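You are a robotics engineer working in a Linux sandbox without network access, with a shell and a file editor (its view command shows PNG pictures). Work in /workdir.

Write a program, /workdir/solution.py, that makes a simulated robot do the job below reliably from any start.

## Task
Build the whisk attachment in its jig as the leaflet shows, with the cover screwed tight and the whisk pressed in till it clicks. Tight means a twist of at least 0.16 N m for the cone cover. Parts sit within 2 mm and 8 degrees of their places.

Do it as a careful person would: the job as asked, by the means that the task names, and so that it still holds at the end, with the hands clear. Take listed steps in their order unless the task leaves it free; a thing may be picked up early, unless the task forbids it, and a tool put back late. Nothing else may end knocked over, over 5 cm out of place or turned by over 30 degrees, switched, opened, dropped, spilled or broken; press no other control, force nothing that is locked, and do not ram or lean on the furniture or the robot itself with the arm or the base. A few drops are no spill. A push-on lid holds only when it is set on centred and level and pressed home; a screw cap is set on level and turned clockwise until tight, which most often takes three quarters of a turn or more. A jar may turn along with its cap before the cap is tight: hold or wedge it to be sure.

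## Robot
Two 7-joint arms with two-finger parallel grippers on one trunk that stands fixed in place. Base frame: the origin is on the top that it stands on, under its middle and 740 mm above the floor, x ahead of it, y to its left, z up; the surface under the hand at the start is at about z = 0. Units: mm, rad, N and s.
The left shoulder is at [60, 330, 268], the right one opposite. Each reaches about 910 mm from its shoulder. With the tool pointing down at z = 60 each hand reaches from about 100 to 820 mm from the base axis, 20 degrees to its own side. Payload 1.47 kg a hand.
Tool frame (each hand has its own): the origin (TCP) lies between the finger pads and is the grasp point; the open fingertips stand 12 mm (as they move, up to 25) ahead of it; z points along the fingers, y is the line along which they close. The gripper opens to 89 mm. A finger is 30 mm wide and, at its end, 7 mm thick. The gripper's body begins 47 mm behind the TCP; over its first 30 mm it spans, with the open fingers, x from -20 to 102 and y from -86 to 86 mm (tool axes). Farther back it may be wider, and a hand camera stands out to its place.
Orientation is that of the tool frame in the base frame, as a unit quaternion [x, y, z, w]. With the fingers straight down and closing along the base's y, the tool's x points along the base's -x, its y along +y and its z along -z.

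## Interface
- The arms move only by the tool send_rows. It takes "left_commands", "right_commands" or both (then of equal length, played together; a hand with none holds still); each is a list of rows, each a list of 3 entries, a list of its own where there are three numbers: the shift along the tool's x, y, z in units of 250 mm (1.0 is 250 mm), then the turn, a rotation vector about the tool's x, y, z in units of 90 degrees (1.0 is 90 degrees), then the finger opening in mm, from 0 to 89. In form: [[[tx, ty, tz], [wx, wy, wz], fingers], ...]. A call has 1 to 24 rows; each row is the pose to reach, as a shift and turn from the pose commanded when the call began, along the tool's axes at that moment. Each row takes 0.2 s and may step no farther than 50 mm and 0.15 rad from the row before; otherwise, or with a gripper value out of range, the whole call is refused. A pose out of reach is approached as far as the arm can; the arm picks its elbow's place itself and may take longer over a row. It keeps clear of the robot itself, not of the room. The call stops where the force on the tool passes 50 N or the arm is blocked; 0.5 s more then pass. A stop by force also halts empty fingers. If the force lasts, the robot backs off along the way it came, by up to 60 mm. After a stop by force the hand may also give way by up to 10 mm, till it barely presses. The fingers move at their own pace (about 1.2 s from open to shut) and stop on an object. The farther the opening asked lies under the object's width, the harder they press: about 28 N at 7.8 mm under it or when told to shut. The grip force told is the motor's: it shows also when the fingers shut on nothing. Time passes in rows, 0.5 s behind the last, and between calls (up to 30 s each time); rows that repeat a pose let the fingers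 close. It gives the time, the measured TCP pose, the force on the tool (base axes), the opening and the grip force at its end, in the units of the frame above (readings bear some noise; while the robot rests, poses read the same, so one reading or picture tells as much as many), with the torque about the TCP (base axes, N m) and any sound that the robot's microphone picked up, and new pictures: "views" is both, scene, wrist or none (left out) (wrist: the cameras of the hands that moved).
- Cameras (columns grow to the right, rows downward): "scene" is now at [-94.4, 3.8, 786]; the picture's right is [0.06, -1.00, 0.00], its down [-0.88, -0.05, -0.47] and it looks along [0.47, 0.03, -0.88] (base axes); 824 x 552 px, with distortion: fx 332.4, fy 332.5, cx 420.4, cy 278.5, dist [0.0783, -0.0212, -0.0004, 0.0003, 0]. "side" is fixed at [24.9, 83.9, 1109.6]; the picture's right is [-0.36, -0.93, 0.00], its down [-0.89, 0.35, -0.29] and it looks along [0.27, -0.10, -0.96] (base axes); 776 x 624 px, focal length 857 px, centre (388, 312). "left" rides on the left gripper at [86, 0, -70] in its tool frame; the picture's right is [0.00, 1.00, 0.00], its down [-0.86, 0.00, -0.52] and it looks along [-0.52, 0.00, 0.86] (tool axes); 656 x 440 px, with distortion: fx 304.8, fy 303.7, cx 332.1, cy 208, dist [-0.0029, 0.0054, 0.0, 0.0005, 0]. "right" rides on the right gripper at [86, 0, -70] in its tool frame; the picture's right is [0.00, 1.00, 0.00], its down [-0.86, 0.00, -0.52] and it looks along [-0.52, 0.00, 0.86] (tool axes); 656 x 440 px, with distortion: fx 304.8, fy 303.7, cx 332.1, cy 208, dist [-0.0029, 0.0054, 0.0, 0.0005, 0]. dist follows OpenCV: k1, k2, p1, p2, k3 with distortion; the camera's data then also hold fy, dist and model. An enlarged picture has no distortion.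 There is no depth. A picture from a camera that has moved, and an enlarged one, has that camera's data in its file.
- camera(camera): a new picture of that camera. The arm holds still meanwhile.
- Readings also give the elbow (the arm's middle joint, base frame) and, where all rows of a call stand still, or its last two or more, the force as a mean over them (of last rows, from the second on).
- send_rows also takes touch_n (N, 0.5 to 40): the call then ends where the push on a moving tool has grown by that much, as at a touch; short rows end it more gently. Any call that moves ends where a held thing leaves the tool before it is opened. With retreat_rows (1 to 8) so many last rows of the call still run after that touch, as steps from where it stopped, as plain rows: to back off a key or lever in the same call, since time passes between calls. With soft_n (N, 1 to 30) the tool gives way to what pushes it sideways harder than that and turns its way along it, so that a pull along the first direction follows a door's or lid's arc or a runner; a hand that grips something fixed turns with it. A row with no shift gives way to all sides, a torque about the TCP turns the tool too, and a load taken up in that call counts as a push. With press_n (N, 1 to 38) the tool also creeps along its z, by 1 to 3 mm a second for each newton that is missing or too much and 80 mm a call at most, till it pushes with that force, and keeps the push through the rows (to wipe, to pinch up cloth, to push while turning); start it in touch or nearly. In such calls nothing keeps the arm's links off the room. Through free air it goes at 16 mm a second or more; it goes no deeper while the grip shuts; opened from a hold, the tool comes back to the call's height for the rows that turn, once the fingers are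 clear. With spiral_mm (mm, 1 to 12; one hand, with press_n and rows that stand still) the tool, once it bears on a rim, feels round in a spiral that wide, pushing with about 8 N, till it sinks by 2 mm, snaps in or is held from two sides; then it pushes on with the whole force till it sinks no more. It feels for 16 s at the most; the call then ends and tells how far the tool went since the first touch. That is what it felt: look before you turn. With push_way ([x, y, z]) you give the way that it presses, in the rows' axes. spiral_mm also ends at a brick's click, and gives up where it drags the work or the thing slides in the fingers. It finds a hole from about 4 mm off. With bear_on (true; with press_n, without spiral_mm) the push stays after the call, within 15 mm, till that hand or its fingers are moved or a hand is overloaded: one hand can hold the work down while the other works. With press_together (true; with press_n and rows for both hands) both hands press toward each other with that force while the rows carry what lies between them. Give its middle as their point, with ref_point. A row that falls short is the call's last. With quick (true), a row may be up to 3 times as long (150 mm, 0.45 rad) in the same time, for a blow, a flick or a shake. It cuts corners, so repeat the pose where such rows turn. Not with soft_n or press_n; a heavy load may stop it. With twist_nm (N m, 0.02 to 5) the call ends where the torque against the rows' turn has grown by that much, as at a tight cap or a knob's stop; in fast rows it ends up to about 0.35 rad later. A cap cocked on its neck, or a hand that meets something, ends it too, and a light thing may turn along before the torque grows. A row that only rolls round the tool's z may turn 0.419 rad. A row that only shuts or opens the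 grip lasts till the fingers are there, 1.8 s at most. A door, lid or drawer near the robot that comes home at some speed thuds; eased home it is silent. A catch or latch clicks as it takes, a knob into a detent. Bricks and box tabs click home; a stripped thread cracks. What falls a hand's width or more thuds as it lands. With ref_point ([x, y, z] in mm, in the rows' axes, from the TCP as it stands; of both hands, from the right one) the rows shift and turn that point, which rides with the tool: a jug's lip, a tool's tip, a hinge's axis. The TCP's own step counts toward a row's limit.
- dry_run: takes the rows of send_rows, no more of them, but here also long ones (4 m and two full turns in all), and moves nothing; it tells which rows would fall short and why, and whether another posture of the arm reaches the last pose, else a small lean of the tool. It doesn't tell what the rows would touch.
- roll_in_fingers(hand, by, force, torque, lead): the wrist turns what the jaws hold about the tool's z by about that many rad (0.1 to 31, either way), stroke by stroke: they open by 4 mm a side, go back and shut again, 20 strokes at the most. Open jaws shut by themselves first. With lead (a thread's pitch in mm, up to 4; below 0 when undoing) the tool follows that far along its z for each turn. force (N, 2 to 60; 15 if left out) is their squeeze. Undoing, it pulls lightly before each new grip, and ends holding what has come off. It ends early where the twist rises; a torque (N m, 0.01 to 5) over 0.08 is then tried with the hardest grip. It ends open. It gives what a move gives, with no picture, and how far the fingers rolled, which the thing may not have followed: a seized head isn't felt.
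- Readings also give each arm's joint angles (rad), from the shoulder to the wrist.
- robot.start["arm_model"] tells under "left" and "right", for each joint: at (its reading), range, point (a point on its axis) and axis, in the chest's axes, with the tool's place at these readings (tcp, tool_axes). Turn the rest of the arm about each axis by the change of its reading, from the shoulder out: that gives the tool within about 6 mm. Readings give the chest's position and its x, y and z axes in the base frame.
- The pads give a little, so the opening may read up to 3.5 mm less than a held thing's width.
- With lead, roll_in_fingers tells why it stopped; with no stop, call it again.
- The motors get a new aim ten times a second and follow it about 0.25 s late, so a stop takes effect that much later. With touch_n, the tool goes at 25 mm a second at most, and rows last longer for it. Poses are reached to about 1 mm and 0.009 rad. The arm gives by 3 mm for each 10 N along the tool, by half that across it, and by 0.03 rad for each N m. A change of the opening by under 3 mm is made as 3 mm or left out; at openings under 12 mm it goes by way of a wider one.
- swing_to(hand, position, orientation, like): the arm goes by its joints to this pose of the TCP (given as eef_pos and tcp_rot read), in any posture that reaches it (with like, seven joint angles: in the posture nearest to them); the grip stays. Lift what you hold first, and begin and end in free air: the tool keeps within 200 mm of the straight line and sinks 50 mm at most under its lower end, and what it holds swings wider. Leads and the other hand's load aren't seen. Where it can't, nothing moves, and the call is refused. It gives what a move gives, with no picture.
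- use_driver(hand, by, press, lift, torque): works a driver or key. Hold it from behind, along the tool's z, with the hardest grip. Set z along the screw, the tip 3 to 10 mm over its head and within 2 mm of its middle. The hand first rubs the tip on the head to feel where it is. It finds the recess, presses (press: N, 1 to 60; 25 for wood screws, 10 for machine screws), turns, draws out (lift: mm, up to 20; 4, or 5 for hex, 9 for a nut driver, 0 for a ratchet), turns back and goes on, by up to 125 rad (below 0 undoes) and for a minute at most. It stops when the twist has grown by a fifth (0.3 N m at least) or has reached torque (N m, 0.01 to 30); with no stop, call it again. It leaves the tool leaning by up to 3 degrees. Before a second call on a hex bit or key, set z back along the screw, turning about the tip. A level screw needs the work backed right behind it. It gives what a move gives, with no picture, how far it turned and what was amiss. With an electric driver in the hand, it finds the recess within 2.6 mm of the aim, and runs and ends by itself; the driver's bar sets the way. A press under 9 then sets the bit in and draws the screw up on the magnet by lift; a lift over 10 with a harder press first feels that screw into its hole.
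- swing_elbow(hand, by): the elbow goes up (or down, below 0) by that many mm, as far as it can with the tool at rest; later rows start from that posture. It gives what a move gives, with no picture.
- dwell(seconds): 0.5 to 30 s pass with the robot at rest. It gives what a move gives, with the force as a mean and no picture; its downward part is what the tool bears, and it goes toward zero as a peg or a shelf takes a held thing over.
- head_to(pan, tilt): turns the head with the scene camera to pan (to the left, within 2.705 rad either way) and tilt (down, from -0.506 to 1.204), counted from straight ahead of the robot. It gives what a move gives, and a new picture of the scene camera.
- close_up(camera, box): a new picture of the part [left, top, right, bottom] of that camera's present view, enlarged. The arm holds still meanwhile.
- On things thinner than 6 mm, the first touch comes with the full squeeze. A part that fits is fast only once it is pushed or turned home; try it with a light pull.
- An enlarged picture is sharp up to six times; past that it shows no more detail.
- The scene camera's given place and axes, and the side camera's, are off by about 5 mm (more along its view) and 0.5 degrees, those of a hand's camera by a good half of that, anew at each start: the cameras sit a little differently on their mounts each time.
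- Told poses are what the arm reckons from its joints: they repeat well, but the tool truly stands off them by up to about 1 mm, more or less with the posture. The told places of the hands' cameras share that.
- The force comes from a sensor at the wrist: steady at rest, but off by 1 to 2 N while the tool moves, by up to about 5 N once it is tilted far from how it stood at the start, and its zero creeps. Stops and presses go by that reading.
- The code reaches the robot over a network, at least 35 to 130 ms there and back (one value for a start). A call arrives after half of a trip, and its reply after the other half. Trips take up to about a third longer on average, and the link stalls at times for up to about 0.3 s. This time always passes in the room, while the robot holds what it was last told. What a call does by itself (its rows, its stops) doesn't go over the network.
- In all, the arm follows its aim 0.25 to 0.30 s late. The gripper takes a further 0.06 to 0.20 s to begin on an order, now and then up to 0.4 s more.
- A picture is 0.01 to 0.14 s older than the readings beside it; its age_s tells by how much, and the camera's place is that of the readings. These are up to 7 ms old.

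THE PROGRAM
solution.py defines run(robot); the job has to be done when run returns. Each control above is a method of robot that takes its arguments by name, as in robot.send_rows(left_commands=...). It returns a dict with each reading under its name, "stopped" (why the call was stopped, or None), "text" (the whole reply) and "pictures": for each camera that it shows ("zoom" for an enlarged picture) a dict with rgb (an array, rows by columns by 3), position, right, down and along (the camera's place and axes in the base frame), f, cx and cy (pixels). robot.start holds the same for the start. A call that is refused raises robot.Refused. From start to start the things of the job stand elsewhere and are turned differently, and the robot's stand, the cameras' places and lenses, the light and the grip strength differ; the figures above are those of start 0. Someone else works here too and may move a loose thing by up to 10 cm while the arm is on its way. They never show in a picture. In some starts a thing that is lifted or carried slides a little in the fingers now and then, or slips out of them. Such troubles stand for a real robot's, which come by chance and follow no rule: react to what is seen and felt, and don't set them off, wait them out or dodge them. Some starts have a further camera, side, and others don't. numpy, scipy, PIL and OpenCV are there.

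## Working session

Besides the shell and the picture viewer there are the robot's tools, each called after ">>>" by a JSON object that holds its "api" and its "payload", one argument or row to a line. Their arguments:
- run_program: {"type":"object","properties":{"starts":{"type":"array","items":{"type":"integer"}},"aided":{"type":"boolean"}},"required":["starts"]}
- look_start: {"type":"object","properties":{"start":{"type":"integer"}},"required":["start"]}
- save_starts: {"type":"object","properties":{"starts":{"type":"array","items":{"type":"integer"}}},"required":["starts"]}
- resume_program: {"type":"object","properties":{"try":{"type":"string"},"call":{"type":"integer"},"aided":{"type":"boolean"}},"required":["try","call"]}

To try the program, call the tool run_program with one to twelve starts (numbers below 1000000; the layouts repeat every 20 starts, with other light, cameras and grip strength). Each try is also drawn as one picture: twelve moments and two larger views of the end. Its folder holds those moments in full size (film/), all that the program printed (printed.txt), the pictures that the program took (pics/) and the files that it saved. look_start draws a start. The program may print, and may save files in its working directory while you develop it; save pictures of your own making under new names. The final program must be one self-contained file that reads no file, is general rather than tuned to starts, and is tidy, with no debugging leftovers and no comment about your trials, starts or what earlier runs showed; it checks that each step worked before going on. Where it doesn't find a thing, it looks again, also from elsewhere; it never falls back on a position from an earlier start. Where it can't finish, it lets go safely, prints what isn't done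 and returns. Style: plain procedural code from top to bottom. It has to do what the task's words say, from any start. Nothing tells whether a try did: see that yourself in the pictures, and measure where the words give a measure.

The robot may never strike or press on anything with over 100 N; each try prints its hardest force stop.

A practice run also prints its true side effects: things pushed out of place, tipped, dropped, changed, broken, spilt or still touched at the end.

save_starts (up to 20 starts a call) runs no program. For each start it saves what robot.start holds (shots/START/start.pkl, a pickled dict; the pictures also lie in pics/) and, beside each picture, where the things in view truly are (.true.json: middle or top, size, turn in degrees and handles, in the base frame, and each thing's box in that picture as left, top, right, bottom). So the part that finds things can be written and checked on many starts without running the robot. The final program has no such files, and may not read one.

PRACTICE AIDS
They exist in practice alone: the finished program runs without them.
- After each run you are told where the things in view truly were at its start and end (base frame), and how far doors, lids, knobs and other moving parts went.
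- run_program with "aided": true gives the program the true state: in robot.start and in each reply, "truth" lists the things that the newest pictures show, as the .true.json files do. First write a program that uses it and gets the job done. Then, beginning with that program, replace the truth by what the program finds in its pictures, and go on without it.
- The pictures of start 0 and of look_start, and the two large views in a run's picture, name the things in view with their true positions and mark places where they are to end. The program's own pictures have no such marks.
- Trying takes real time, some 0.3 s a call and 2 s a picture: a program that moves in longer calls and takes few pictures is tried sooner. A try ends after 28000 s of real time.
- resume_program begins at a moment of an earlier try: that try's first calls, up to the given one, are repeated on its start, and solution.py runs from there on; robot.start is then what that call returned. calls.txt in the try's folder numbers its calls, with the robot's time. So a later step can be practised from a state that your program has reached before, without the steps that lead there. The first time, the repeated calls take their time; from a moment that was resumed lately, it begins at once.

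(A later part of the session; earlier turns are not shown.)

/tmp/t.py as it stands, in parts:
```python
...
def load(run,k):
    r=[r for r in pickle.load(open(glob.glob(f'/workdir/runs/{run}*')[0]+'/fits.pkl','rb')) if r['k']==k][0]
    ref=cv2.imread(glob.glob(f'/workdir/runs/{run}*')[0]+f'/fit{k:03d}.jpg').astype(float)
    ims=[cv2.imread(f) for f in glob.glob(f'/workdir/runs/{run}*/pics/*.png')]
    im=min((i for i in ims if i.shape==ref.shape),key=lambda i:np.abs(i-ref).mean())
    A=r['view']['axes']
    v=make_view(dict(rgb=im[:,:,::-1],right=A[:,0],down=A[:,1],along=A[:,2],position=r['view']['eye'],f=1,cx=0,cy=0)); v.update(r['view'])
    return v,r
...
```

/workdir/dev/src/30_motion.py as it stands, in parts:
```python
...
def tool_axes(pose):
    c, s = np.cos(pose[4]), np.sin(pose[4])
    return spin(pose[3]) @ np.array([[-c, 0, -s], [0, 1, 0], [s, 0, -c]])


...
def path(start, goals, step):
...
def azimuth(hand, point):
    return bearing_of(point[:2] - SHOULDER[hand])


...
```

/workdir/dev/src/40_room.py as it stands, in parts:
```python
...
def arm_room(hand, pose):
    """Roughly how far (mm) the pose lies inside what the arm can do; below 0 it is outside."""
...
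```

>>> {"api": "run_program", "payload": {
  "starts": [40,21,22,45,26,30,31,34,35,57,38,39]
}}

```text
start 40: the program ran to its end; ended at 17 s after 13 calls; force stops 0; side effects: none; picture: runs/029_start40/film.png
truly, at the start (base frame, mm): gearbox cup middle [160.0, -28.0, 12.0], turned -45.0 degrees; wide bush middle [462.0, 75.0, 4.0], turned -163.0 degrees; sun pinion middle [327.0, -234.0, 15.0], turned -82.0 degrees; planet carrier middle [359.0, 106.0, 11.0], turned -119.0 degrees; planet gear middle [468.0, -50.0, 5.0], turned -40.0 degrees; planet gear middle [296.0, -136.0, 5.0], turned 113.0 degrees; planet gear middle [281.0, 22.0, 5.0], turned 93.0 degrees; ring gear middle [319.0, 199.0, 9.0], turned -178.0 degrees; output spindle middle [414.0, -417.0, 20.0], turned -125.0 degrees; spacer middle [372.0, -224.0, 4.0], turned 25.0 degrees; spindle bearing middle [235.0, -124.0, 4.0], turned -3.0 degrees; cone cover middle [225.0, 302.0, 26.0], turned -8.0 degrees; splash seal middle [335.0, 258.0, 4.0], turned -2.0 degrees; balloon whisk middle [540.0, -338.0, 16.0], turned 64.0 degrees; leaflet middle [626.0, -1.0, 133.0], turned -92.0 degrees; whisk holder middle [450.0, -250.0, 8.0], turned -90.0 degrees
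truly, at the end (base frame, mm): gearbox cup middle [160.0, -28.0, 12.0], turned -45.0 degrees; wide bush middle [462.0, 75.0, 4.0], turned -163.0 degrees; sun pinion middle [327.0, -234.0, 15.0], turned -82.0 degrees; planet carrier middle [359.0, 106.0, 11.0], turned -119.0 degrees; planet gear middle [468.0, -50.0, 5.0], turned -40.0 degrees; planet gear middle [296.0, -136.0, 5.0], turned 113.0 degrees; planet gear middle [281.0, 22.0, 5.0], turned 93.0 degrees; ring gear middle [319.0, 199.0, 9.0], turned -178.0 degrees; output spindle middle [414.0, -417.0, 20.0], turned -125.0 degrees; spacer middle [372.0, -224.0, 4.0], turned 25.0 degrees; spindle bearing middle [235.0, -124.0, 4.0], turned -3.0 degrees; cone cover middle [225.0, 302.0, 26.0], turned -8.0 degrees; splash seal middle [335.0, 258.0, 4.0], turned -2.0 degrees; balloon whisk middle [540.0, -338.0, 16.0], turned 64.0 degrees; whisk holder middle [450.0, -250.0, 8.0], turned -90.0 degrees
left 22.5
right 22.6

start 21: the program ran to its end; ended at 23 s after 13 calls; force stops 0; side effects: none; picture: runs/029_start21/film.png
truly, at the start (base frame, mm): gearbox cup middle [363.0, 392.0, 12.0], turned 92.0 degrees; wide bush middle [269.0, 265.0, 4.0], turned 97.0 degrees; sun pinion middle [277.0, -167.0, 15.0], turned -82.0 degrees; planet carrier middle [450.0, 150.0, 11.0], turned 101.0 degrees; planet gear middle [277.0, 204.0, 5.0], turned -97.0 degrees; planet gear middle [286.0, 149.0, 5.0], turned -78.0 degrees; planet gear middle [327.0, 172.0, 5.0], turned -171.0 degrees; ring gear middle [474.0, 73.0, 9.0], turned 127.0 degrees; output spindle middle [146.0, 172.0, 20.0], turned 132.0 degrees; spacer middle [292.0, -28.0, 4.0], turned 6.0 degrees; spindle bearing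 middle [287.0, 52.0, 4.0], turned -168.0 degrees; cone cover middle [341.0, 225.0, 26.0], turned 2.0 degrees; splash seal middle [185.0, -17.0, 4.0], turned -27.0 degrees; balloon whisk middle [459.0, -20.0, 15.0], turned 106.0 degrees; leaflet middle [624.0, 70.0, 133.0], turned -90.0 degrees; whisk holder middle [450.0, -150.0, 8.0], turned -90.0 degrees
truly, at the end (base frame, mm): gearbox cup middle [363.0, 392.0, 12.0], turned 92.0 degrees; wide bush middle [269.0, 265.0, 4.0], turned 97.0 degrees; sun pinion middle [277.0, -167.0, 15.0], turned -82.0 degrees; planet carrier middle [450.0, 150.0, 11.0], turned 101.0 degrees; planet gear middle [277.0, 204.0, 5.0], turned -97.0 degrees; planet gear middle [286.0, 149.0, 5.0], turned -78.0 degrees; planet gear middle [327.0, 172.0, 5.0], turned -171.0 degrees; ring gear middle [474.0, 73.0, 9.0], turned 127.0 degrees; output spindle middle [146.0, 172.0, 20.0], turned 132.0 degrees; spacer middle [292.0, -28.0, 4.0], turned 6.0 degrees; spindle bearing middle [287.0, 52.0, 4.0], turned -168.0 degrees; cone cover middle [341.0, 225.0, 26.0], turned 2.0 degrees; splash seal middle [185.0, -17.0, 4.0], turned -27.0 degrees; balloon whisk middle [459.0, -20.0, 15.0], turned 106.0 degrees
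left 18.0
right 18.3

start 22: the program ran to its end; ended at 18 s after 13 calls; force stops 0; side effects: none; picture: runs/029_start22/film.png
truly, at the start (base frame, mm): gearbox cup middle [198.0, 217.0, 12.0], turned -90.0 degrees; wide bush middle [186.0, 54.0, 4.0], turned 87.0 degrees; sun pinion middle [272.0, 46.0, 15.0], turned -145.0 degrees; planet carrier middle [451.0, 190.0, 11.0], turned 77.0 degrees; planet gear middle [460.0, 117.0, 5.0], turned -28.0 degrees; planet gear middle [473.0, -49.0, 5.0], turned -128.0 degrees; planet gear middle [279.0, -63.0, 5.0], turned 38.0 degrees; ring gear middle [296.0, 257.0, 9.0], turned -164.0 degrees; output spindle middle [217.0, -174.0, 20.0], turned 88.0 degrees; spacer middle [459.0, 81.0, 4.0], turned 24.0 degrees; spindle bearing middle [362.0, -98.0, 4.0], turned 165.0 degrees; cone cover middle [355.0, 354.0, 26.0], turned 147.0 degrees; splash seal middle [125.0, 242.0, 4.0], turned 154.0 degrees; balloon whisk middle [339.0, -205.0, 15.0], turned 165.0 degrees; leaflet middle [632.0, 13.0, 133.0], turned -90.0 degrees; whisk holder middle [450.0, -200.0, 8.0], turned -90.0 degrees
truly, at the end (base frame, mm): gearbox cup middle [198.0, 217.0, 12.0], turned -90.0 degrees; wide bush middle [186.0, 54.0, 4.0], turned 87.0 degrees; sun pinion middle [272.0, 46.0, 15.0], turned -145.0 degrees; planet carrier middle [451.0, 190.0, 11.0], turned 77.0 degrees; planet gear middle [460.0, 117.0, 5.0], turned -28.0 degrees; planet gear middle [473.0, -49.0, 5.0], turned -128.0 degrees; planet gear middle [279.0, -63.0, 5.0], turned 38.0 degrees; ring gear middle [296.0, 257.0, 9.0], turned -164.0 degrees; output spindle middle [217.0, -174.0, 20.0], turned 88.0 degrees; spacer middle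 [459.0, 81.0, 4.0], turned 24.0 degrees; spindle bearing middle [362.0, -98.0, 4.0], turned 165.0 degrees; cone cover middle [355.0, 354.0, 26.0], turned 147.0 degrees; splash seal middle [125.0, 242.0, 4.0], turned 154.0 degrees; balloon whisk middle [339.0, -205.0, 15.0], turned 165.0 degrees; whisk holder middle [450.0, -200.0, 8.0], turned -90.0 degrees
left 18.1
right 22.6

start 45: the program ran to its end; ended at 21 s after 13 calls; force stops 0; side effects: none; picture: runs/029_start45/film.png
truly, at the start (base frame, mm): gearbox cup middle [149.0, 31.0, 12.0], turned 2.0 degrees; wide bush middle [229.0, 178.0, 4.0], turned -176.0 degrees; sun pinion middle [334.0, -347.0, 15.0], turned 149.0 degrees; planet carrier middle [151.0, -128.0, 11.0], turned 30.0 degrees; planet gear middle [437.0, -343.0, 5.0], turned -62.0 degrees; planet gear middle [518.0, -266.0, 5.0], turned -175.0 degrees; planet gear middle [452.0, -375.0, 5.0], turned 90.0 degrees; ring gear middle [252.0, -14.0, 9.0], turned 172.0 degrees; output spindle middle [637.0, -396.0, 20.0], turned -33.0 degrees; spacer middle [255.0, -323.0, 4.0], turned 112.0 degrees; spindle bearing middle [338.0, -255.0, 4.0], turned -112.0 degrees; cone cover middle [232.0, -162.0, 26.0], turned 126.0 degrees; splash seal middle [304.0, 20.0, 4.0], turned 31.0 degrees; balloon whisk middle [342.0, -483.0, 15.0], turned -177.0 degrees; leaflet middle [555.0, 39.0, 133.0], turned -41.0 degrees; whisk holder middle [601.0, -247.0, 8.0], turned -45.0 degrees
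truly, at the end (base frame, mm): gearbox cup middle [149.0, 31.0, 12.0], turned 2.0 degrees; wide bush middle [229.0, 178.0, 4.0], turned -176.0 degrees; sun pinion middle [334.0, -347.0, 15.0], turned 149.0 degrees; planet carrier middle [151.0, -128.0, 11.0], turned 30.0 degrees; planet gear middle [437.0, -343.0, 5.0], turned -62.0 degrees; planet gear middle [518.0, -266.0, 5.0], turned -175.0 degrees; planet gear middle [452.0, -375.0, 5.0], turned 90.0 degrees; ring gear middle [252.0, -14.0, 9.0], turned 172.0 degrees; output spindle middle [637.0, -396.0, 20.0], turned -33.0 degrees; spacer middle [255.0, -323.0, 4.0], turned 112.0 degrees; spindle bearing middle [338.0, -255.0, 4.0], turned -112.0 degrees; cone cover middle [232.0, -162.0, 26.0], turned 126.0 degrees; splash seal middle [304.0, 20.0, 4.0], turned 31.0 degrees; balloon whisk middle [342.0, -483.0, 15.0], turned -177.0 degrees
left 22.7
right 21.9

start 26: the program ran to its end; ended at 17 s after 13 calls; force stops 0; side effects: none; picture: runs/029_start26/film.png
truly, at the start (base frame, mm): gearbox cup middle [463.0, -12.0, 12.0], turned -10.0 degrees; wide bush middle [330.0, 74.0, 4.0], turned -147.0 degrees; sun pinion middle [335.0, -328.0, 15.0], turned -140.0 degrees; planet carrier middle [290.0, 163.0, 11.0], turned 115.0 degrees; planet gear middle [266.0, -223.0, 5.0], turned -23.0 degrees; planet gear middle [133.0, -233.0, 5.0], turned -29.0 degrees; planet gear middle [522.0, -315.0, 5.0], turned -168.0 degrees; ring gear middle [433.0, 254.0, 9.0], turned -4.0 degrees; output spindle middle [471.0, -91.0, 20.0], turned -23.0 degrees; spacer middle [127.0, -47.0, 4.0], turned -160.0 degrees; spindle bearing middle [388.0, -430.0, 4.0], turned -160.0 degrees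; cone cover middle [472.0, 161.0, 26.0], turned 19.0 degrees; splash seal middle [219.0, 55.0, 4.0], turned -59.0 degrees; balloon whisk middle [308.0, -145.0, 15.0], turned -162.0 degrees; whisk holder middle [450.0, -300.0, 8.0], turned -90.0 degrees; leaflet middle [624.0, -80.0, 133.0], turned -90.0 degrees
truly, at the end (base frame, mm): gearbox cup middle [463.0, -12.0, 12.0], turned -10.0 degrees; wide bush middle [330.0, 74.0, 4.0], turned -147.0 degrees; sun pinion middle [335.0, -328.0, 15.0], turned -140.0 degrees; planet carrier middle [290.0, 163.0, 11.0], turned 115.0 degrees; planet gear middle [266.0, -223.0, 5.0], turned -23.0 degrees; planet gear middle [133.0, -233.0, 5.0], turned -29.0 degrees; planet gear middle [522.0, -315.0, 5.0], turned -168.0 degrees; ring gear middle [433.0, 254.0, 9.0], turned -4.0 degrees; output spindle middle [471.0, -91.0, 20.0], turned -23.0 degrees; spacer middle [127.0, -47.0, 4.0], turned -160.0 degrees; spindle bearing middle [388.0, -430.0, 4.0], turned -160.0 degrees; cone cover middle [472.0, 161.0, 26.0], turned 19.0 degrees; splash seal middle [219.0, 55.0, 4.0], turned -59.0 degrees; balloon whisk middle [308.0, -145.0, 15.0], turned -162.0 degrees; whisk holder middle [450.0, -300.0, 8.0], turned -90.0 degrees
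left 17.7
right 20.1

start 30: the program ran to its end; ended at 18 s after 13 calls; force stops 0; side effects: none; picture: runs/029_start30/film.png
truly, at the start (base frame, mm): gearbox cup middle [399.0, 214.0, 12.0], turned -34.0 degrees; wide bush middle [442.0, 142.0, 4.0], turned 47.0 degrees; sun pinion middle [273.0, -71.0, 15.0], turned 57.0 degrees; planet carrier middle [207.0, -86.0, 11.0], turned 55.0 degrees; planet gear middle [384.0, -241.0, 5.0], turned -5.0 degrees; planet gear middle [332.0, 108.0, 5.0], turned -155.0 degrees; planet gear middle [481.0, 52.0, 5.0], turned -88.0 degrees; ring gear middle [169.0, -3.0, 9.0], turned -115.0 degrees; output spindle middle [213.0, 217.0, 20.0], turned 97.0 degrees; spacer middle [229.0, 107.0, 4.0], turned 29.0 degrees; spindle bearing middle [359.0, -331.0, 4.0], turned 94.0 degrees; cone cover middle [294.0, 189.0, 26.0], turned 48.0 degrees; splash seal middle [351.0, 355.0, 4.0], turned 8.0 degrees; balloon whisk middle [399.0, -85.0, 15.0], turned -103.0 degrees; leaflet middle [615.0, 9.0, 133.0], turned -90.0 degrees; whisk holder middle [450.0, -200.0, 8.0], turned -90.0 degrees
truly, at the end (base frame, mm): gearbox cup middle [399.0, 214.0, 12.0], turned -34.0 degrees; wide bush middle [442.0, 142.0, 4.0], turned 47.0 degrees; sun pinion middle [273.0, -71.0, 15.0], turned 57.0 degrees; planet carrier middle [207.0, -86.0, 11.0], turned 55.0 degrees; planet gear middle [384.0, -241.0, 5.0], turned -5.0 degrees; planet gear middle [332.0, 108.0, 5.0], turned -155.0 degrees; planet gear middle [481.0, 52.0, 5.0], turned -88.0 degrees; ring gear middle [169.0, -3.0, 9.0], turned -115.0 degrees; output spindle middle [213.0, 217.0, 20.0], turned 97.0 degrees; spacer middle [229.0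, 107.0, 4.0], turned 29.0 degrees; spindle bearing middle [359.0, -331.0, 4.0], turned 94.0 degrees; cone cover middle [294.0, 189.0, 26.0], turned 48.0 degrees; splash seal middle [351.0, 355.0, 4.0], turned 8.0 degrees; balloon whisk middle [399.0, -85.0, 15.0], turned -103.0 degrees; whisk holder middle [450.0, -200.0, 8.0], turned -90.0 degrees
left 22.8
right 17.5

start 31: the program ran to its end; ended at 16 s after 13 calls; force stops 0; side effects: none; picture: runs/029_start31/film.png
truly, at the start (base frame, mm): gearbox cup middle [273.0, 295.0, 12.0], turned -11.0 degrees; wide bush middle [374.0, 271.0, 4.0], turned -61.0 degrees; sun pinion middle [119.0, -211.0, 15.0], turned 61.0 degrees; planet carrier middle [316.0, 75.0, 11.0], turned 154.0 degrees; planet gear middle [460.0, -35.0, 5.0], turned 164.0 degrees; planet gear middle [231.0, -87.0, 5.0], turned -111.0 degrees; planet gear middle [480.0, -76.0, 5.0], turned 100.0 degrees; ring gear middle [269.0, -12.0, 9.0], turned 99.0 degrees; output spindle middle [353.0, -191.0, 20.0], turned -15.0 degrees; spacer middle [405.0, -144.0, 4.0], turned 74.0 degrees; spindle bearing middle [454.0, -152.0, 4.0], turned 176.0 degrees; cone cover middle [483.0, 290.0, 26.0], turned -123.0 degrees; splash seal middle [345.0, 130.0, 4.0], turned -150.0 degrees; balloon whisk middle [223.0, -182.0, 16.0], turned -158.0 degrees; leaflet middle [631.0, -43.0, 133.0], turned -91.0 degrees; whisk holder middle [450.0, -250.0, 8.0], turned -90.0 degrees
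truly, at the end (base frame, mm): gearbox cup middle [273.0, 295.0, 12.0], turned -11.0 degrees; wide bush middle [374.0, 271.0, 4.0], turned -61.0 degrees; sun pinion middle [119.0, -211.0, 15.0], turned 61.0 degrees; planet carrier middle [316.0, 75.0, 11.0], turned 154.0 degrees; planet gear middle [460.0, -35.0, 5.0], turned 164.0 degrees; planet gear middle [231.0, -87.0, 5.0], turned -111.0 degrees; planet gear middle [480.0, -76.0, 5.0], turned 100.0 degrees; ring gear middle [269.0, -12.0, 9.0], turned 99.0 degrees; output spindle middle [353.0, -191.0, 20.0], turned -15.0 degrees; spacer middle [405.0, -144.0, 4.0], turned 74.0 degrees; spindle bearing middle [454.0, -152.0, 4.0], turned 176.0 degrees; cone cover middle [483.0, 290.0, 26.0], turned -123.0 degrees; splash seal middle [345.0, 130.0, 4.0], turned -150.0 degrees; balloon whisk middle [223.0, -182.0, 16.0], turned -158.0 degrees; whisk holder middle [450.0, -250.0, 8.0], turned -90.0 degrees
left 22.7
right 21.0

start 34: the program ran to its end; ended at 18 s after 13 calls; force stops 0; side effects: none; picture: runs/029_start34/film.png
truly, at the start (base frame, mm): gearbox cup middle [176.0, 250.0, 12.0], turned 146.0 degrees; wide bush middle [181.0, 58.0, 4.0], turned 45.0 degrees; sun pinion middle [128.0, -9.0, 15.0], turned -111.0 degrees; planet carrier middle [81.0, 36.0, 11.0], turned -174.0 degrees; planet gear middle [389.0, 21.0, 5.0], turned -18.0 degrees; planet gear middle [159.0, -194.0, 5.0], turned -16.0 degrees; planet gear middle [196.0, -138.0, 5.0], turned -69.0 degrees; ring gear middle [244.0, 337.0, 9.0], turned 73.0 degrees; output spindle middle [243.0, 118.0, 20.0], turned 85.0 degrees; spacer middle [134.0, 51.0, 4.0], turned 23.0 degrees; spindle bearing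 middle [100.0, -183.0, 4.0], turned 157.0 degrees; cone cover middle [368.0, 287.0, 26.0], turned 89.0 degrees; splash seal middle [352.0, 104.0, 4.0], turned 125.0 degrees; balloon whisk middle [389.0, -48.0, 15.0], turned -2.0 degrees; leaflet middle [527.0, 32.0, 133.0], turned -91.0 degrees; whisk holder middle [350.0, -200.0, 8.0], turned -90.0 degrees
truly, at the end (base frame, mm): gearbox cup middle [176.0, 250.0, 12.0], turned 146.0 degrees; wide bush middle [181.0, 58.0, 4.0], turned 45.0 degrees; sun pinion middle [128.0, -9.0, 15.0], turned -111.0 degrees; planet carrier middle [81.0, 36.0, 11.0], turned -174.0 degrees; planet gear middle [389.0, 21.0, 5.0], turned -18.0 degrees; planet gear middle [159.0, -194.0, 5.0], turned -16.0 degrees; planet gear middle [196.0, -138.0, 5.0], turned -69.0 degrees; ring gear middle [244.0, 337.0, 9.0], turned 73.0 degrees; output spindle middle [243.0, 118.0, 20.0], turned 85.0 degrees; spacer middle [134.0, 51.0, 4.0], turned 23.0 degrees; spindle bearing middle [100.0, -183.0, 4.0], turned 157.0 degrees; cone cover middle [368.0, 287.0, 26.0], turned 89.0 degrees; splash seal middle [352.0, 104.0, 4.0], turned 125.0 degrees; balloon whisk middle [389.0, -48.0, 15.0], turned -2.0 degrees; whisk holder middle [350.0, -200.0, 8.0], turned -90.0 degrees
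left 22.6
right 22.7

start 35: the program ran to its end; ended at 15 s after 12 calls; force stops 0; side effects: none; picture: runs/029_start35/film.png
truly, at the start (base frame, mm): gearbox cup middle [351.0, 101.0, 12.0], turned 154.0 degrees; wide bush middle [145.0, 89.0, 4.0], turned -46.0 degrees; sun pinion middle [271.0, -239.0, 15.0], turned 42.0 degrees; planet carrier middle [200.0, 250.0, 11.0], turned 133.0 degrees; planet gear middle [301.0, -139.0, 5.0], turned 143.0 degrees; planet gear middle [471.0, -60.0, 5.0], turned -102.0 degrees; planet gear middle [346.0, -167.0, 5.0], turned 151.0 degrees; ring gear middle [222.0, -60.0, 9.0], turned 168.0 degrees; output spindle middle [379.0, -334.0, 20.0], turned 60.0 degrees; spacer middle [277.0, 17.0, 4.0], turned -161.0 degrees; spindle bearing middle [263.0, -353.0, 4.0], turned -143.0 degrees; cone cover middle [336.0, 288.0, 26.0], turned -143.0 degrees; splash seal middle [331.0, 206.0, 4.0], turned -157.0 degrees; balloon whisk middle [480.0, -424.0, 15.0], turned 44.0 degrees; leaflet middle [623.0, -76.0, 133.0], turned -87.0 degrees; whisk holder middle [450.0, -250.0, 8.0], turned -90.0 degrees
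truly, at the end (base frame, mm): gearbox cup middle [351.0, 101.0, 12.0], turned 154.0 degrees; wide bush middle [145.0, 89.0, 4.0], turned -46.0 degrees; sun pinion middle [271.0, -239.0, 15.0], turned 42.0 degrees; planet carrier middle [200.0, 250.0, 11.0], turned 133.0 degrees; planet gear middle [301.0, -139.0, 5.0], turned 143.0 degrees; planet gear middle [471.0, -60.0, 5.0], turned -102.0 degrees; planet gear middle [346.0, -167.0, 5.0], turned 151.0 degrees; ring gear middle [222.0, -60.0, 9.0], turned 168.0 degrees; output spindle middle [379.0, -334.0, 20.0], turned 60.0 degrees; spacer middle [277.0, 17.0, 4.0], turned -161.0 degrees; spindle bearing middle [263.0, -353.0, 4.0], turned -143.0 degrees; cone cover middle [336.0, 288.0, 26.0], turned -143.0 degrees; splash seal middle [331.0, 206.0, 4.0], turned -157.0 degrees; balloon whisk middle [480.0, -424.0, 15.0], turned 44.0 degrees; whisk holder middle [450.0, -250.0, 8.0], turned -90.0 degrees
left 22.6
right 22.7

start 57: the program ran to its end; ended at 17 s after 13 calls; force stops 0; side effects: none; picture: runs/029_start57/film.png
truly, at the start (base frame, mm): gearbox cup middle [117.0, 220.0, 12.0], turned 23.0 degrees; wide bush middle [68.0, -115.0, 4.0], turned -134.0 degrees; sun pinion middle [114.0, -167.0, 15.0], turned 31.0 degrees; planet carrier middle [148.0, -116.0, 11.0], turned 151.0 degrees; planet gear middle [296.0, -166.0, 5.0], turned -114.0 degrees; planet gear middle [188.0, -311.0, 5.0], turned 165.0 degrees; planet gear middle [223.0, -185.0, 5.0], turned 171.0 degrees; ring gear middle [367.0, 117.0, 9.0], turned 139.0 degrees; output spindle middle [205.0, -368.0, 20.0], turned -79.0 degrees; spacer middle [267.0, 84.0, 4.0], turned -75.0 degrees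; spindle bearing middle [367.0, -7.0, 4.0], turned -140.0 degrees; cone cover middle [257.0, 185.0, 26.0], turned 74.0 degrees; splash seal middle [362.0, 273.0, 4.0], turned -91.0 degrees; balloon whisk middle [364.0, -8.0, 23.0], turned 123.0 degrees; leaflet middle [524.0, -30.0, 133.0], turned -90.0 degrees; whisk holder middle [350.0, -250.0, 8.0], turned -90.0 degrees
truly, at the end (base frame, mm): gearbox cup middle [117.0, 220.0, 12.0], turned 23.0 degrees; wide bush middle [68.0, -115.0, 4.0], turned -134.0 degrees; sun pinion middle [114.0, -167.0, 15.0], turned 31.0 degrees; planet carrier middle [148.0, -116.0, 11.0], turned 151.0 degrees; planet gear middle [296.0, -166.0, 5.0], turned -114.0 degrees; planet gear middle [188.0, -311.0, 5.0], turned 165.0 degrees; planet gear middle [223.0, -185.0, 5.0], turned 171.0 degrees; ring gear middle [367.0, 117.0, 9.0], turned 139.0 degrees; output spindle middle [205.0, -368.0, 20.0], turned -79.0 degrees; spacer middle [267.0, 84.0, 4.0], turned -75.0 degrees; spindle bearing middle [367.0, -7.0, 4.0], turned -140.0 degrees; cone cover middle [257.0, 185.0, 26.0], turned 74.0 degrees; splash seal middle [362.0, 273.0, 4.0], turned -91.0 degrees; balloon whisk middle [364.0, -8.0, 23.0], turned 123.0 degrees; whisk holder middle [350.0, -250.0, 8.0], turned -90.0 degrees
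left 18.0
right 22.2

start 38: the program ran to its end; ended at 17 s after 13 calls; force stops 0; side effects: none; picture: runs/029_start38/film.png
truly, at the start (base frame, mm): gearbox cup middle [436.0, 118.0, 12.0], turned -160.0 degrees; wide bush middle [340.0, -186.0, 4.0], turned 43.0 degrees; sun pinion middle [456.0, -93.0, 15.0], turned -46.0 degrees; planet carrier middle [346.0, 117.0, 11.0], turned 64.0 degrees; planet gear middle [201.0, 77.0, 5.0], turned -55.0 degrees; planet gear middle [265.0, 22.0, 5.0], turned 112.0 degrees; planet gear middle [376.0, -123.0, 5.0], turned 91.0 degrees; ring gear middle [320.0, 397.0, 9.0], turned 142.0 degrees; output spindle middle [276.0, -101.0, 20.0], turned 86.0 degrees; spacer middle [230.0, -47.0, 4.0], turned -106.0 degrees; spindle bearing middle [490.0, -10.0, 4.0], turned -85.0 degrees; cone cover middle [298.0, 235.0, 26.0], turned -150.0 degrees; splash seal middle [282.0, 61.0, 4.0], turned 25.0 degrees; balloon whisk middle [265.0, -365.0, 15.0], turned -106.0 degrees; whisk holder middle [450.0, -200.0, 8.0], turned -90.0 degrees; leaflet middle [628.0, 17.0, 133.0], turned -89.0 degrees
truly, at the end (base frame, mm): gearbox cup middle [436.0, 118.0, 12.0], turned -160.0 degrees; wide bush middle [340.0, -186.0, 4.0], turned 43.0 degrees; sun pinion middle [456.0, -93.0, 15.0], turned -46.0 degrees; planet carrier middle [346.0, 117.0, 11.0], turned 64.0 degrees; planet gear middle [201.0, 77.0, 5.0], turned -55.0 degrees; planet gear middle [265.0, 22.0, 5.0], turned 112.0 degrees; planet gear middle [376.0, -123.0, 5.0], turned 91.0 degrees; ring gear middle [320.0, 397.0, 9.0], turned 142.0 degrees; output spindle middle [276.0, -101.0, 20.0], turned 86.0 degrees; spacer middle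 [230.0, -47.0, 4.0], turned -106.0 degrees; spindle bearing middle [490.0, -10.0, 4.0], turned -85.0 degrees; cone cover middle [298.0, 235.0, 26.0], turned -150.0 degrees; splash seal middle [282.0, 61.0, 4.0], turned 25.0 degrees; balloon whisk middle [265.0, -365.0, 15.0], turned -106.0 degrees; whisk holder middle [450.0, -200.0, 8.0], turned -90.0 degrees
left 18.4
right 20.6

start 39: the program ran to its end; ended at 15 s after 12 calls; force stops 0; side effects: none; picture: runs/029_start39/film.png
truly, at the start (base frame, mm): gearbox cup middle [206.0, 20.0, 12.0], turned 58.0 degrees; wide bush middle [290.0, 299.0, 4.0], turned 14.0 degrees; sun pinion middle [123.0, -88.0, 15.0], turned 79.0 degrees; planet carrier middle [419.0, 163.0, 11.0], turned -106.0 degrees; planet gear middle [281.0, 78.0, 5.0], turned -92.0 degrees; planet gear middle [299.0, -26.0, 5.0], turned -31.0 degrees; planet gear middle [298.0, 39.0, 5.0], turned -43.0 degrees; ring gear middle [358.0, 89.0, 9.0], turned -105.0 degrees; output spindle middle [335.0, -107.0, 20.0], turned 77.0 degrees; spacer middle [220.0, -124.0, 4.0], turned 155.0 degrees; spindle bearing middle [182.0, -54.0, 4.0], turned -18.0 degrees; cone cover middle [206.0, 338.0, 26.0], turned -10.0 degrees; splash seal middle [186.0, 219.0, 4.0], turned 119.0 degrees; balloon whisk middle [148.0, -229.0, 16.0], turned -172.0 degrees; leaflet middle [615.0, -13.0, 133.0], turned -94.0 degrees; whisk holder middle [450.0, -200.0, 8.0], turned -90.0 degrees
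truly, at the end (base frame, mm): gearbox cup middle [206.0, 20.0, 12.0], turned 58.0 degrees; wide bush middle [290.0, 299.0, 4.0], turned 14.0 degrees; sun pinion middle [123.0, -88.0, 15.0], turned 79.0 degrees; planet carrier middle [419.0, 163.0, 11.0], turned -106.0 degrees; planet gear middle [281.0, 78.0, 5.0], turned -92.0 degrees; planet gear middle [299.0, -26.0, 5.0], turned -31.0 degrees; planet gear middle [298.0, 39.0, 5.0], turned -43.0 degrees; ring gear middle [358.0, 89.0, 9.0], turned -105.0 degrees; output spindle middle [335.0, -107.0, 20.0], turned 77.0 degrees; spacer middle [220.0, -124.0, 4.0], turned 155.0 degrees; spindle bearing middle [182.0, -54.0, 4.0], turned -18.0 degrees; cone cover middle [206.0, 338.0, 26.0], turned -10.0 degrees; splash seal middle [186.0, 219.0, 4.0], turned 119.0 degrees; balloon whisk middle [148.0, -229.0, 16.0], turned -172.0 degrees; whisk holder middle [450.0, -200.0, 8.0], turned -90.0 degrees
left 22.6
right 20.9
```

View /workdir/tmp/m.jpg

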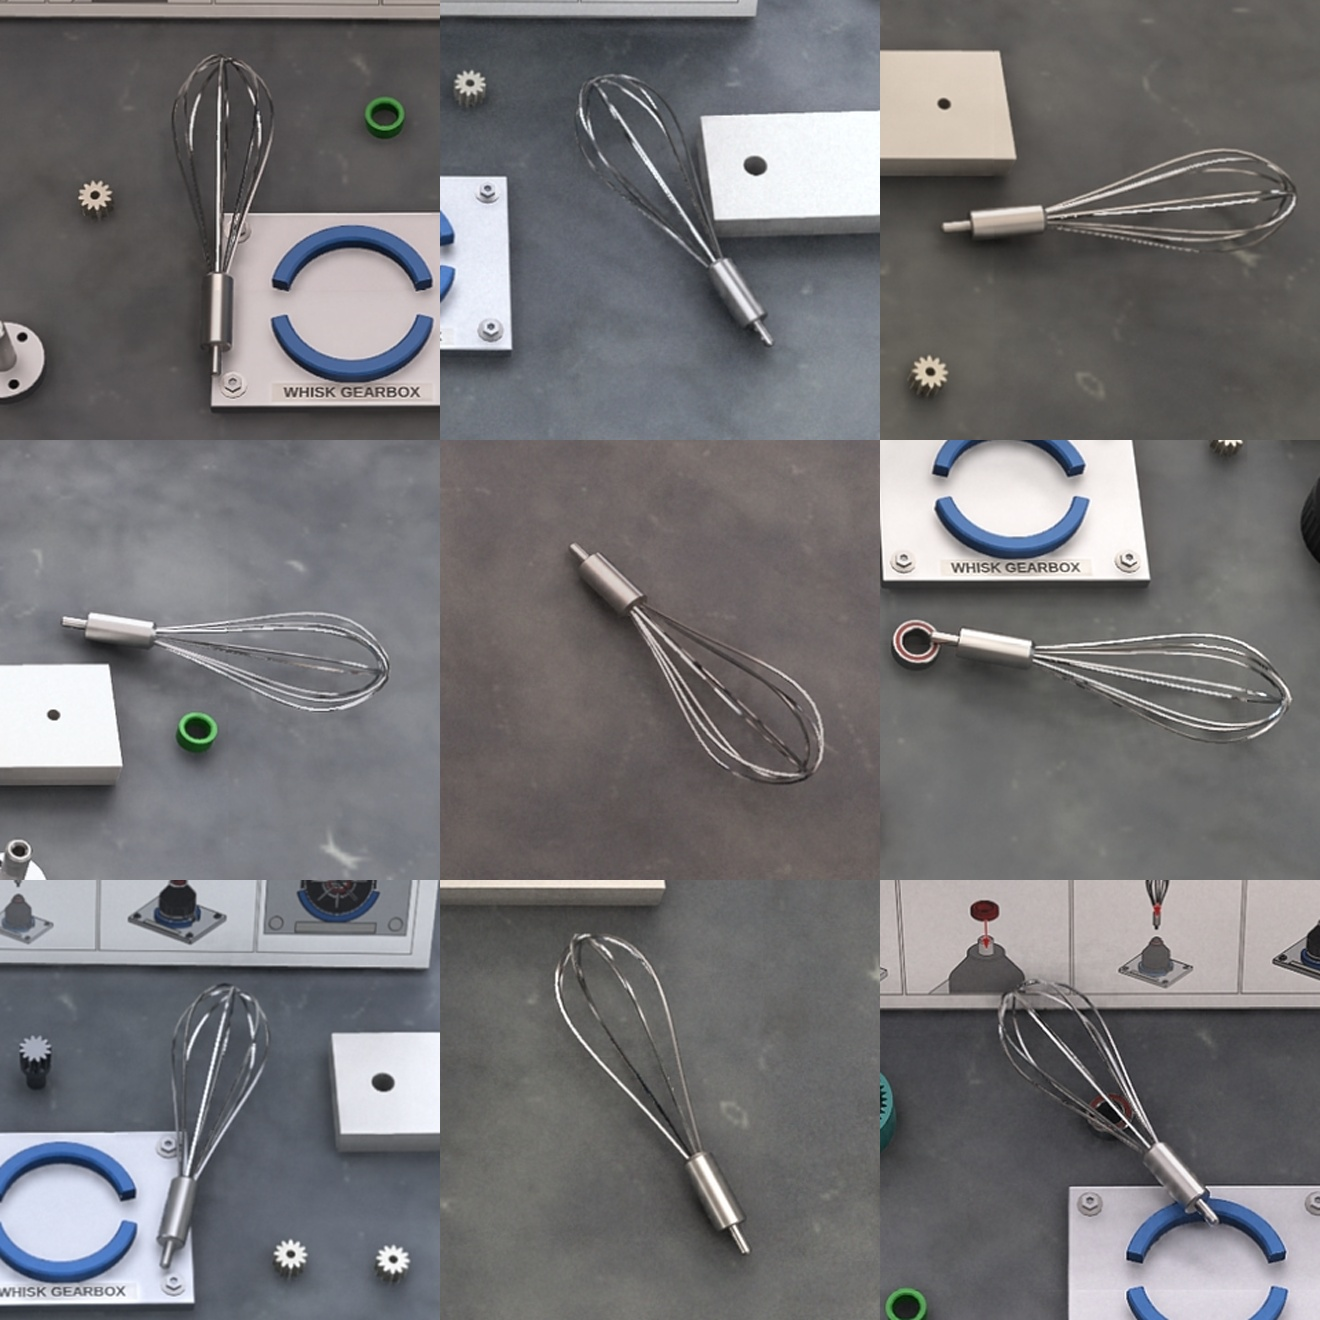

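```bash
cd /workdir
cat dev/kin.py; grep -h -i "grasp_force\|grip " runs/00*/printed.txt runs/0*/log.txt | head -8; python - <<'E'
import pickle,numpy as np
s=pickle.load(open('/workdir/shots/0/start.pkl','rb')); m=s['arm_model']['right']
print(m)
E
```

```text
import pickle,numpy as np
from scipy.spatial.transform import Rotation as Ro
from scipy.optimize import least_squares
M=pickle.load(open('/workdir/shots/0/start.pkl','rb'))['arm_model']
def fk(q,h='right'):
    m=M[h]; R=np.eye(3); t=np.zeros(3); pts=[]
    for k in range(7):
        p=np.array(m['point'][k]); pts.append(R@p+t+[0,0,268])
        r=Ro.from_rotvec(np.array(m['axis'][k])*(q[k]-m['at'][k])).as_matrix()
        t=t+R@(p-r@p); R=R@r
    return R@m['tcp']+t+[0,0,268],R@np.array(m['tool_axes']).T,pts
def ik(pos,A,q1,q0,h='right'):
    def f(q):
        p,R,_=fk(np.r_[q1,q],h); return np.r_[p-pos,100*Ro.from_matrix(R@A.T).as_rotvec()]
    r=least_squares(f,q0[1:]); return np.r_[q1,r.x],r.cost
left_grasp_force: 0.0
right_grasp_force: 0.1
left_grasp_force: 0.2
right_grasp_force: 0.0
left_grasp_force: 0.1
right_grasp_force: 0.0
left_grasp_force: 0.1
right_grasp_force: 0.0
{'at': [0.93794, -0.3749, -0.29583, 2.17363, -0.10943, 1.32959, -2.45411], 'range': [[-3.05433, 3.05433], [-2.02458, 2.05949], [-3.05433, 3.05433], [-0.05236, 3.15905], [-3.05433, 3.05433], [-1.65806, 3.10669], [-3.05433, 3.05433]], 'point': [[60.0, -330.0, 0.0], [60.0, -330.0, 0.0], [-3.5, -416.5, 272.7], [36.5, -387.9, 291.1], [313.1, -171.6, 284.0], [313.1, -171.6, 284.0], [371.7, -123.3, 186.9]], 'axis': [[0.0, 0.0, 1.0], [-0.8063, 0.5915, 0.0], [-0.2166, -0.2952, 0.9306], [-0.6108, 0.7846, 0.1068], [0.7501, 0.6165, -0.2392], [-0.6348, 0.7727, 0.0007], [-0.0008, 0.0003, -1.0]], 'slides': [False, False, False, False, False, False, False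], 'tcp': [371.6, -123.3, 37.1], 'tool_axes': [[-1.0, -0.0003, 0.0008], [-0.0003, 1.0, 0.0003], [-0.0008, 0.0003, -1.0]]}
```

```bash
cd /workdir && export OMP_NUM_THREADS=1 && python - <<'E'
import sys; sys.path.insert(0,'dev'); from kin import *; from sv import *
np.set_printoptions(suppress=True,precision=1,linewidth=200)
p,R,pts=fk([-0.311, 0.468, 0.539, 2.363, 1.372, 1.26, -2.735]); print(p,pts[3],pts[4],pts[6])
for spot in ([300,-100],[400,-330],[250,0]):
  for d in (60,90,122,150,180):
    yaw=azimuth('right',np.array(spot))-np.radians(d); best=None
    q=np.array([0,-0.3,0,2.3,0,1,-2.5]); 
    for lean in np.linspace(0,1.2,9):
        P=np.r_[spot,25,yaw,lean]; 
        from scipy.optimize import least_squares
        q0=q.copy()
        if lean==0: q0[0]=azimuth('right',np.array(spot)); q0[6]=-np.pi+np.radians(d)
        def f(x):
            p,R,_=fk(x); return np.r_[p-P[:3],100*Ro.from_matrix(R@tool_axes(P).T).as_rotvec(),0.3*(x-q0)]
        q=least_squares(f,q0).x
    _,_,pts=fk(q); print(spot,d,q,'elbow',pts[3],'wrist',pts[4],pts[6], round(arm_room('right',P)))
E
```

```text
[384.9 -19.6 124.9] [ 232.4 -357.1  509.2] [ 413.1 -255.8  225.7] [ 421.  -163.7  144. ]
[300, -100] 60 [ 0.3  0.7  0.   2.   0.6  1.6 -2.9] elbow [ 279.9 -253.6  453.6] wrist [ 489.7 -176.5  182.7] [ 434.1 -139.    79.3] 232
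[300, -100] 90 [ 0.3  0.6 -0.1  2.3  0.9  1.4 -2.9] elbow [ 254.8 -282.4  488. ] wrist [ 428.  -259.   183.4] [ 396.6 -200.8   79.3] 206
[300, -100] 122 [ 0.3  0.4 -0.2  2.6  1.5  1.3 -3. ] elbow [ 218.3 -286.   516.3] wrist [ 333.9 -300.   184.9] [ 328.5 -236.7   79.3] 92
[300, -100] 150 [ 0.5  0.3 -0.3  2.9  2.1  1.3 -3.2] elbow [ 189.  -279.6  531.6] wrist [ 245.5 -295.1  185.3] [ 261.  -234.1   79.3] -19
[300, -100] 180 [ 0.8  1.2 -0.   2.8 -0.  -2.1  0. ] elbow [ 271.8 -127.   318.5] wrist [ 114.1 -278.3   43.7] [ 199.2 -196.6   79.3] -93
[400, -330] 60 [-0.4  0.7  0.   1.9  0.6  1.6 -2.9] elbow [ 273.4 -429.7  450.1] wrist [ 483.  -517.3  182.3] [ 469.8 -450.9   79.3] 228
[400, -330] 90 [-0.5  0.6 -0.   2.3  0.9  1.4 -2.9] elbow [ 234.  -433.9  486.1] wrist [ 381.  -533.4  183. ] [ 400.  -469.6   79.3] 213
[400, -330] 122 [-0.5  0.4 -0.2  2.6  1.5  1.3 -3. ] elbow [ 204.3 -411.   515.5] wrist [ 285.2 -497.3  184.8] [ 326.1 -448.4   79.3] 98
[400, -330] 150 [-0.3  0.3 -0.2  2.9  2.1  1.3 -3.2] elbow [ 188.3 -384.3  531.1] wrist [ 225.4 -432.7  185.3] [ 279.1 -399.8   79.3] -13
[400, -330] 180 [-0.   1.2 -0.   2.8 -0.  -2.1 -0. ] elbow [ 352.2 -330.1  325.3] wrist [ 142.4 -330.1   43.7] [ 260.4 -330.    79.3] -85
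[250, 0] 60 [ 0.6  0.8  0.1  1.8  0.5  1.6 -2.8] elbow [ 269.2 -192.4  429.1] wrist [454.6 -28.1 180.2] [389.6   0.2  79.3] 191
[250, 0] 90 [ 0.4  0.6  0.1  2.1  0.9  1.3 -2.8] elbow [ 254.7 -237.   473.1] wrist [ 413.9 -124.7  180.9] [371.  -69.6  79.3] 183
[250, 0] 122 [ 0.4  0.5  0.1  2.5  1.5  1.2 -3. ] elbow [ 218.5 -255.1  508.7] wrist [ 333.3 -185.6  184.1] [ 315.7 -123.2   79.3] 129
[250, 0] 150 [ 0.6  0.3  0.   2.8  2.2  1.2 -3.1] elbow [ 182.4 -248.6  526.9] wrist [ 249.6 -202.6  185.3] [ 250.2 -139.6   79.3] 20
[250, 0] 180 [ 1.   1.1  0.   2.7 -0.  -1.9 -0. ] elbow [202.2 -83.5 355.6] wrist [ 121.5 -223.3   43.7] [ 180.4 -121.    79.3] -44
```

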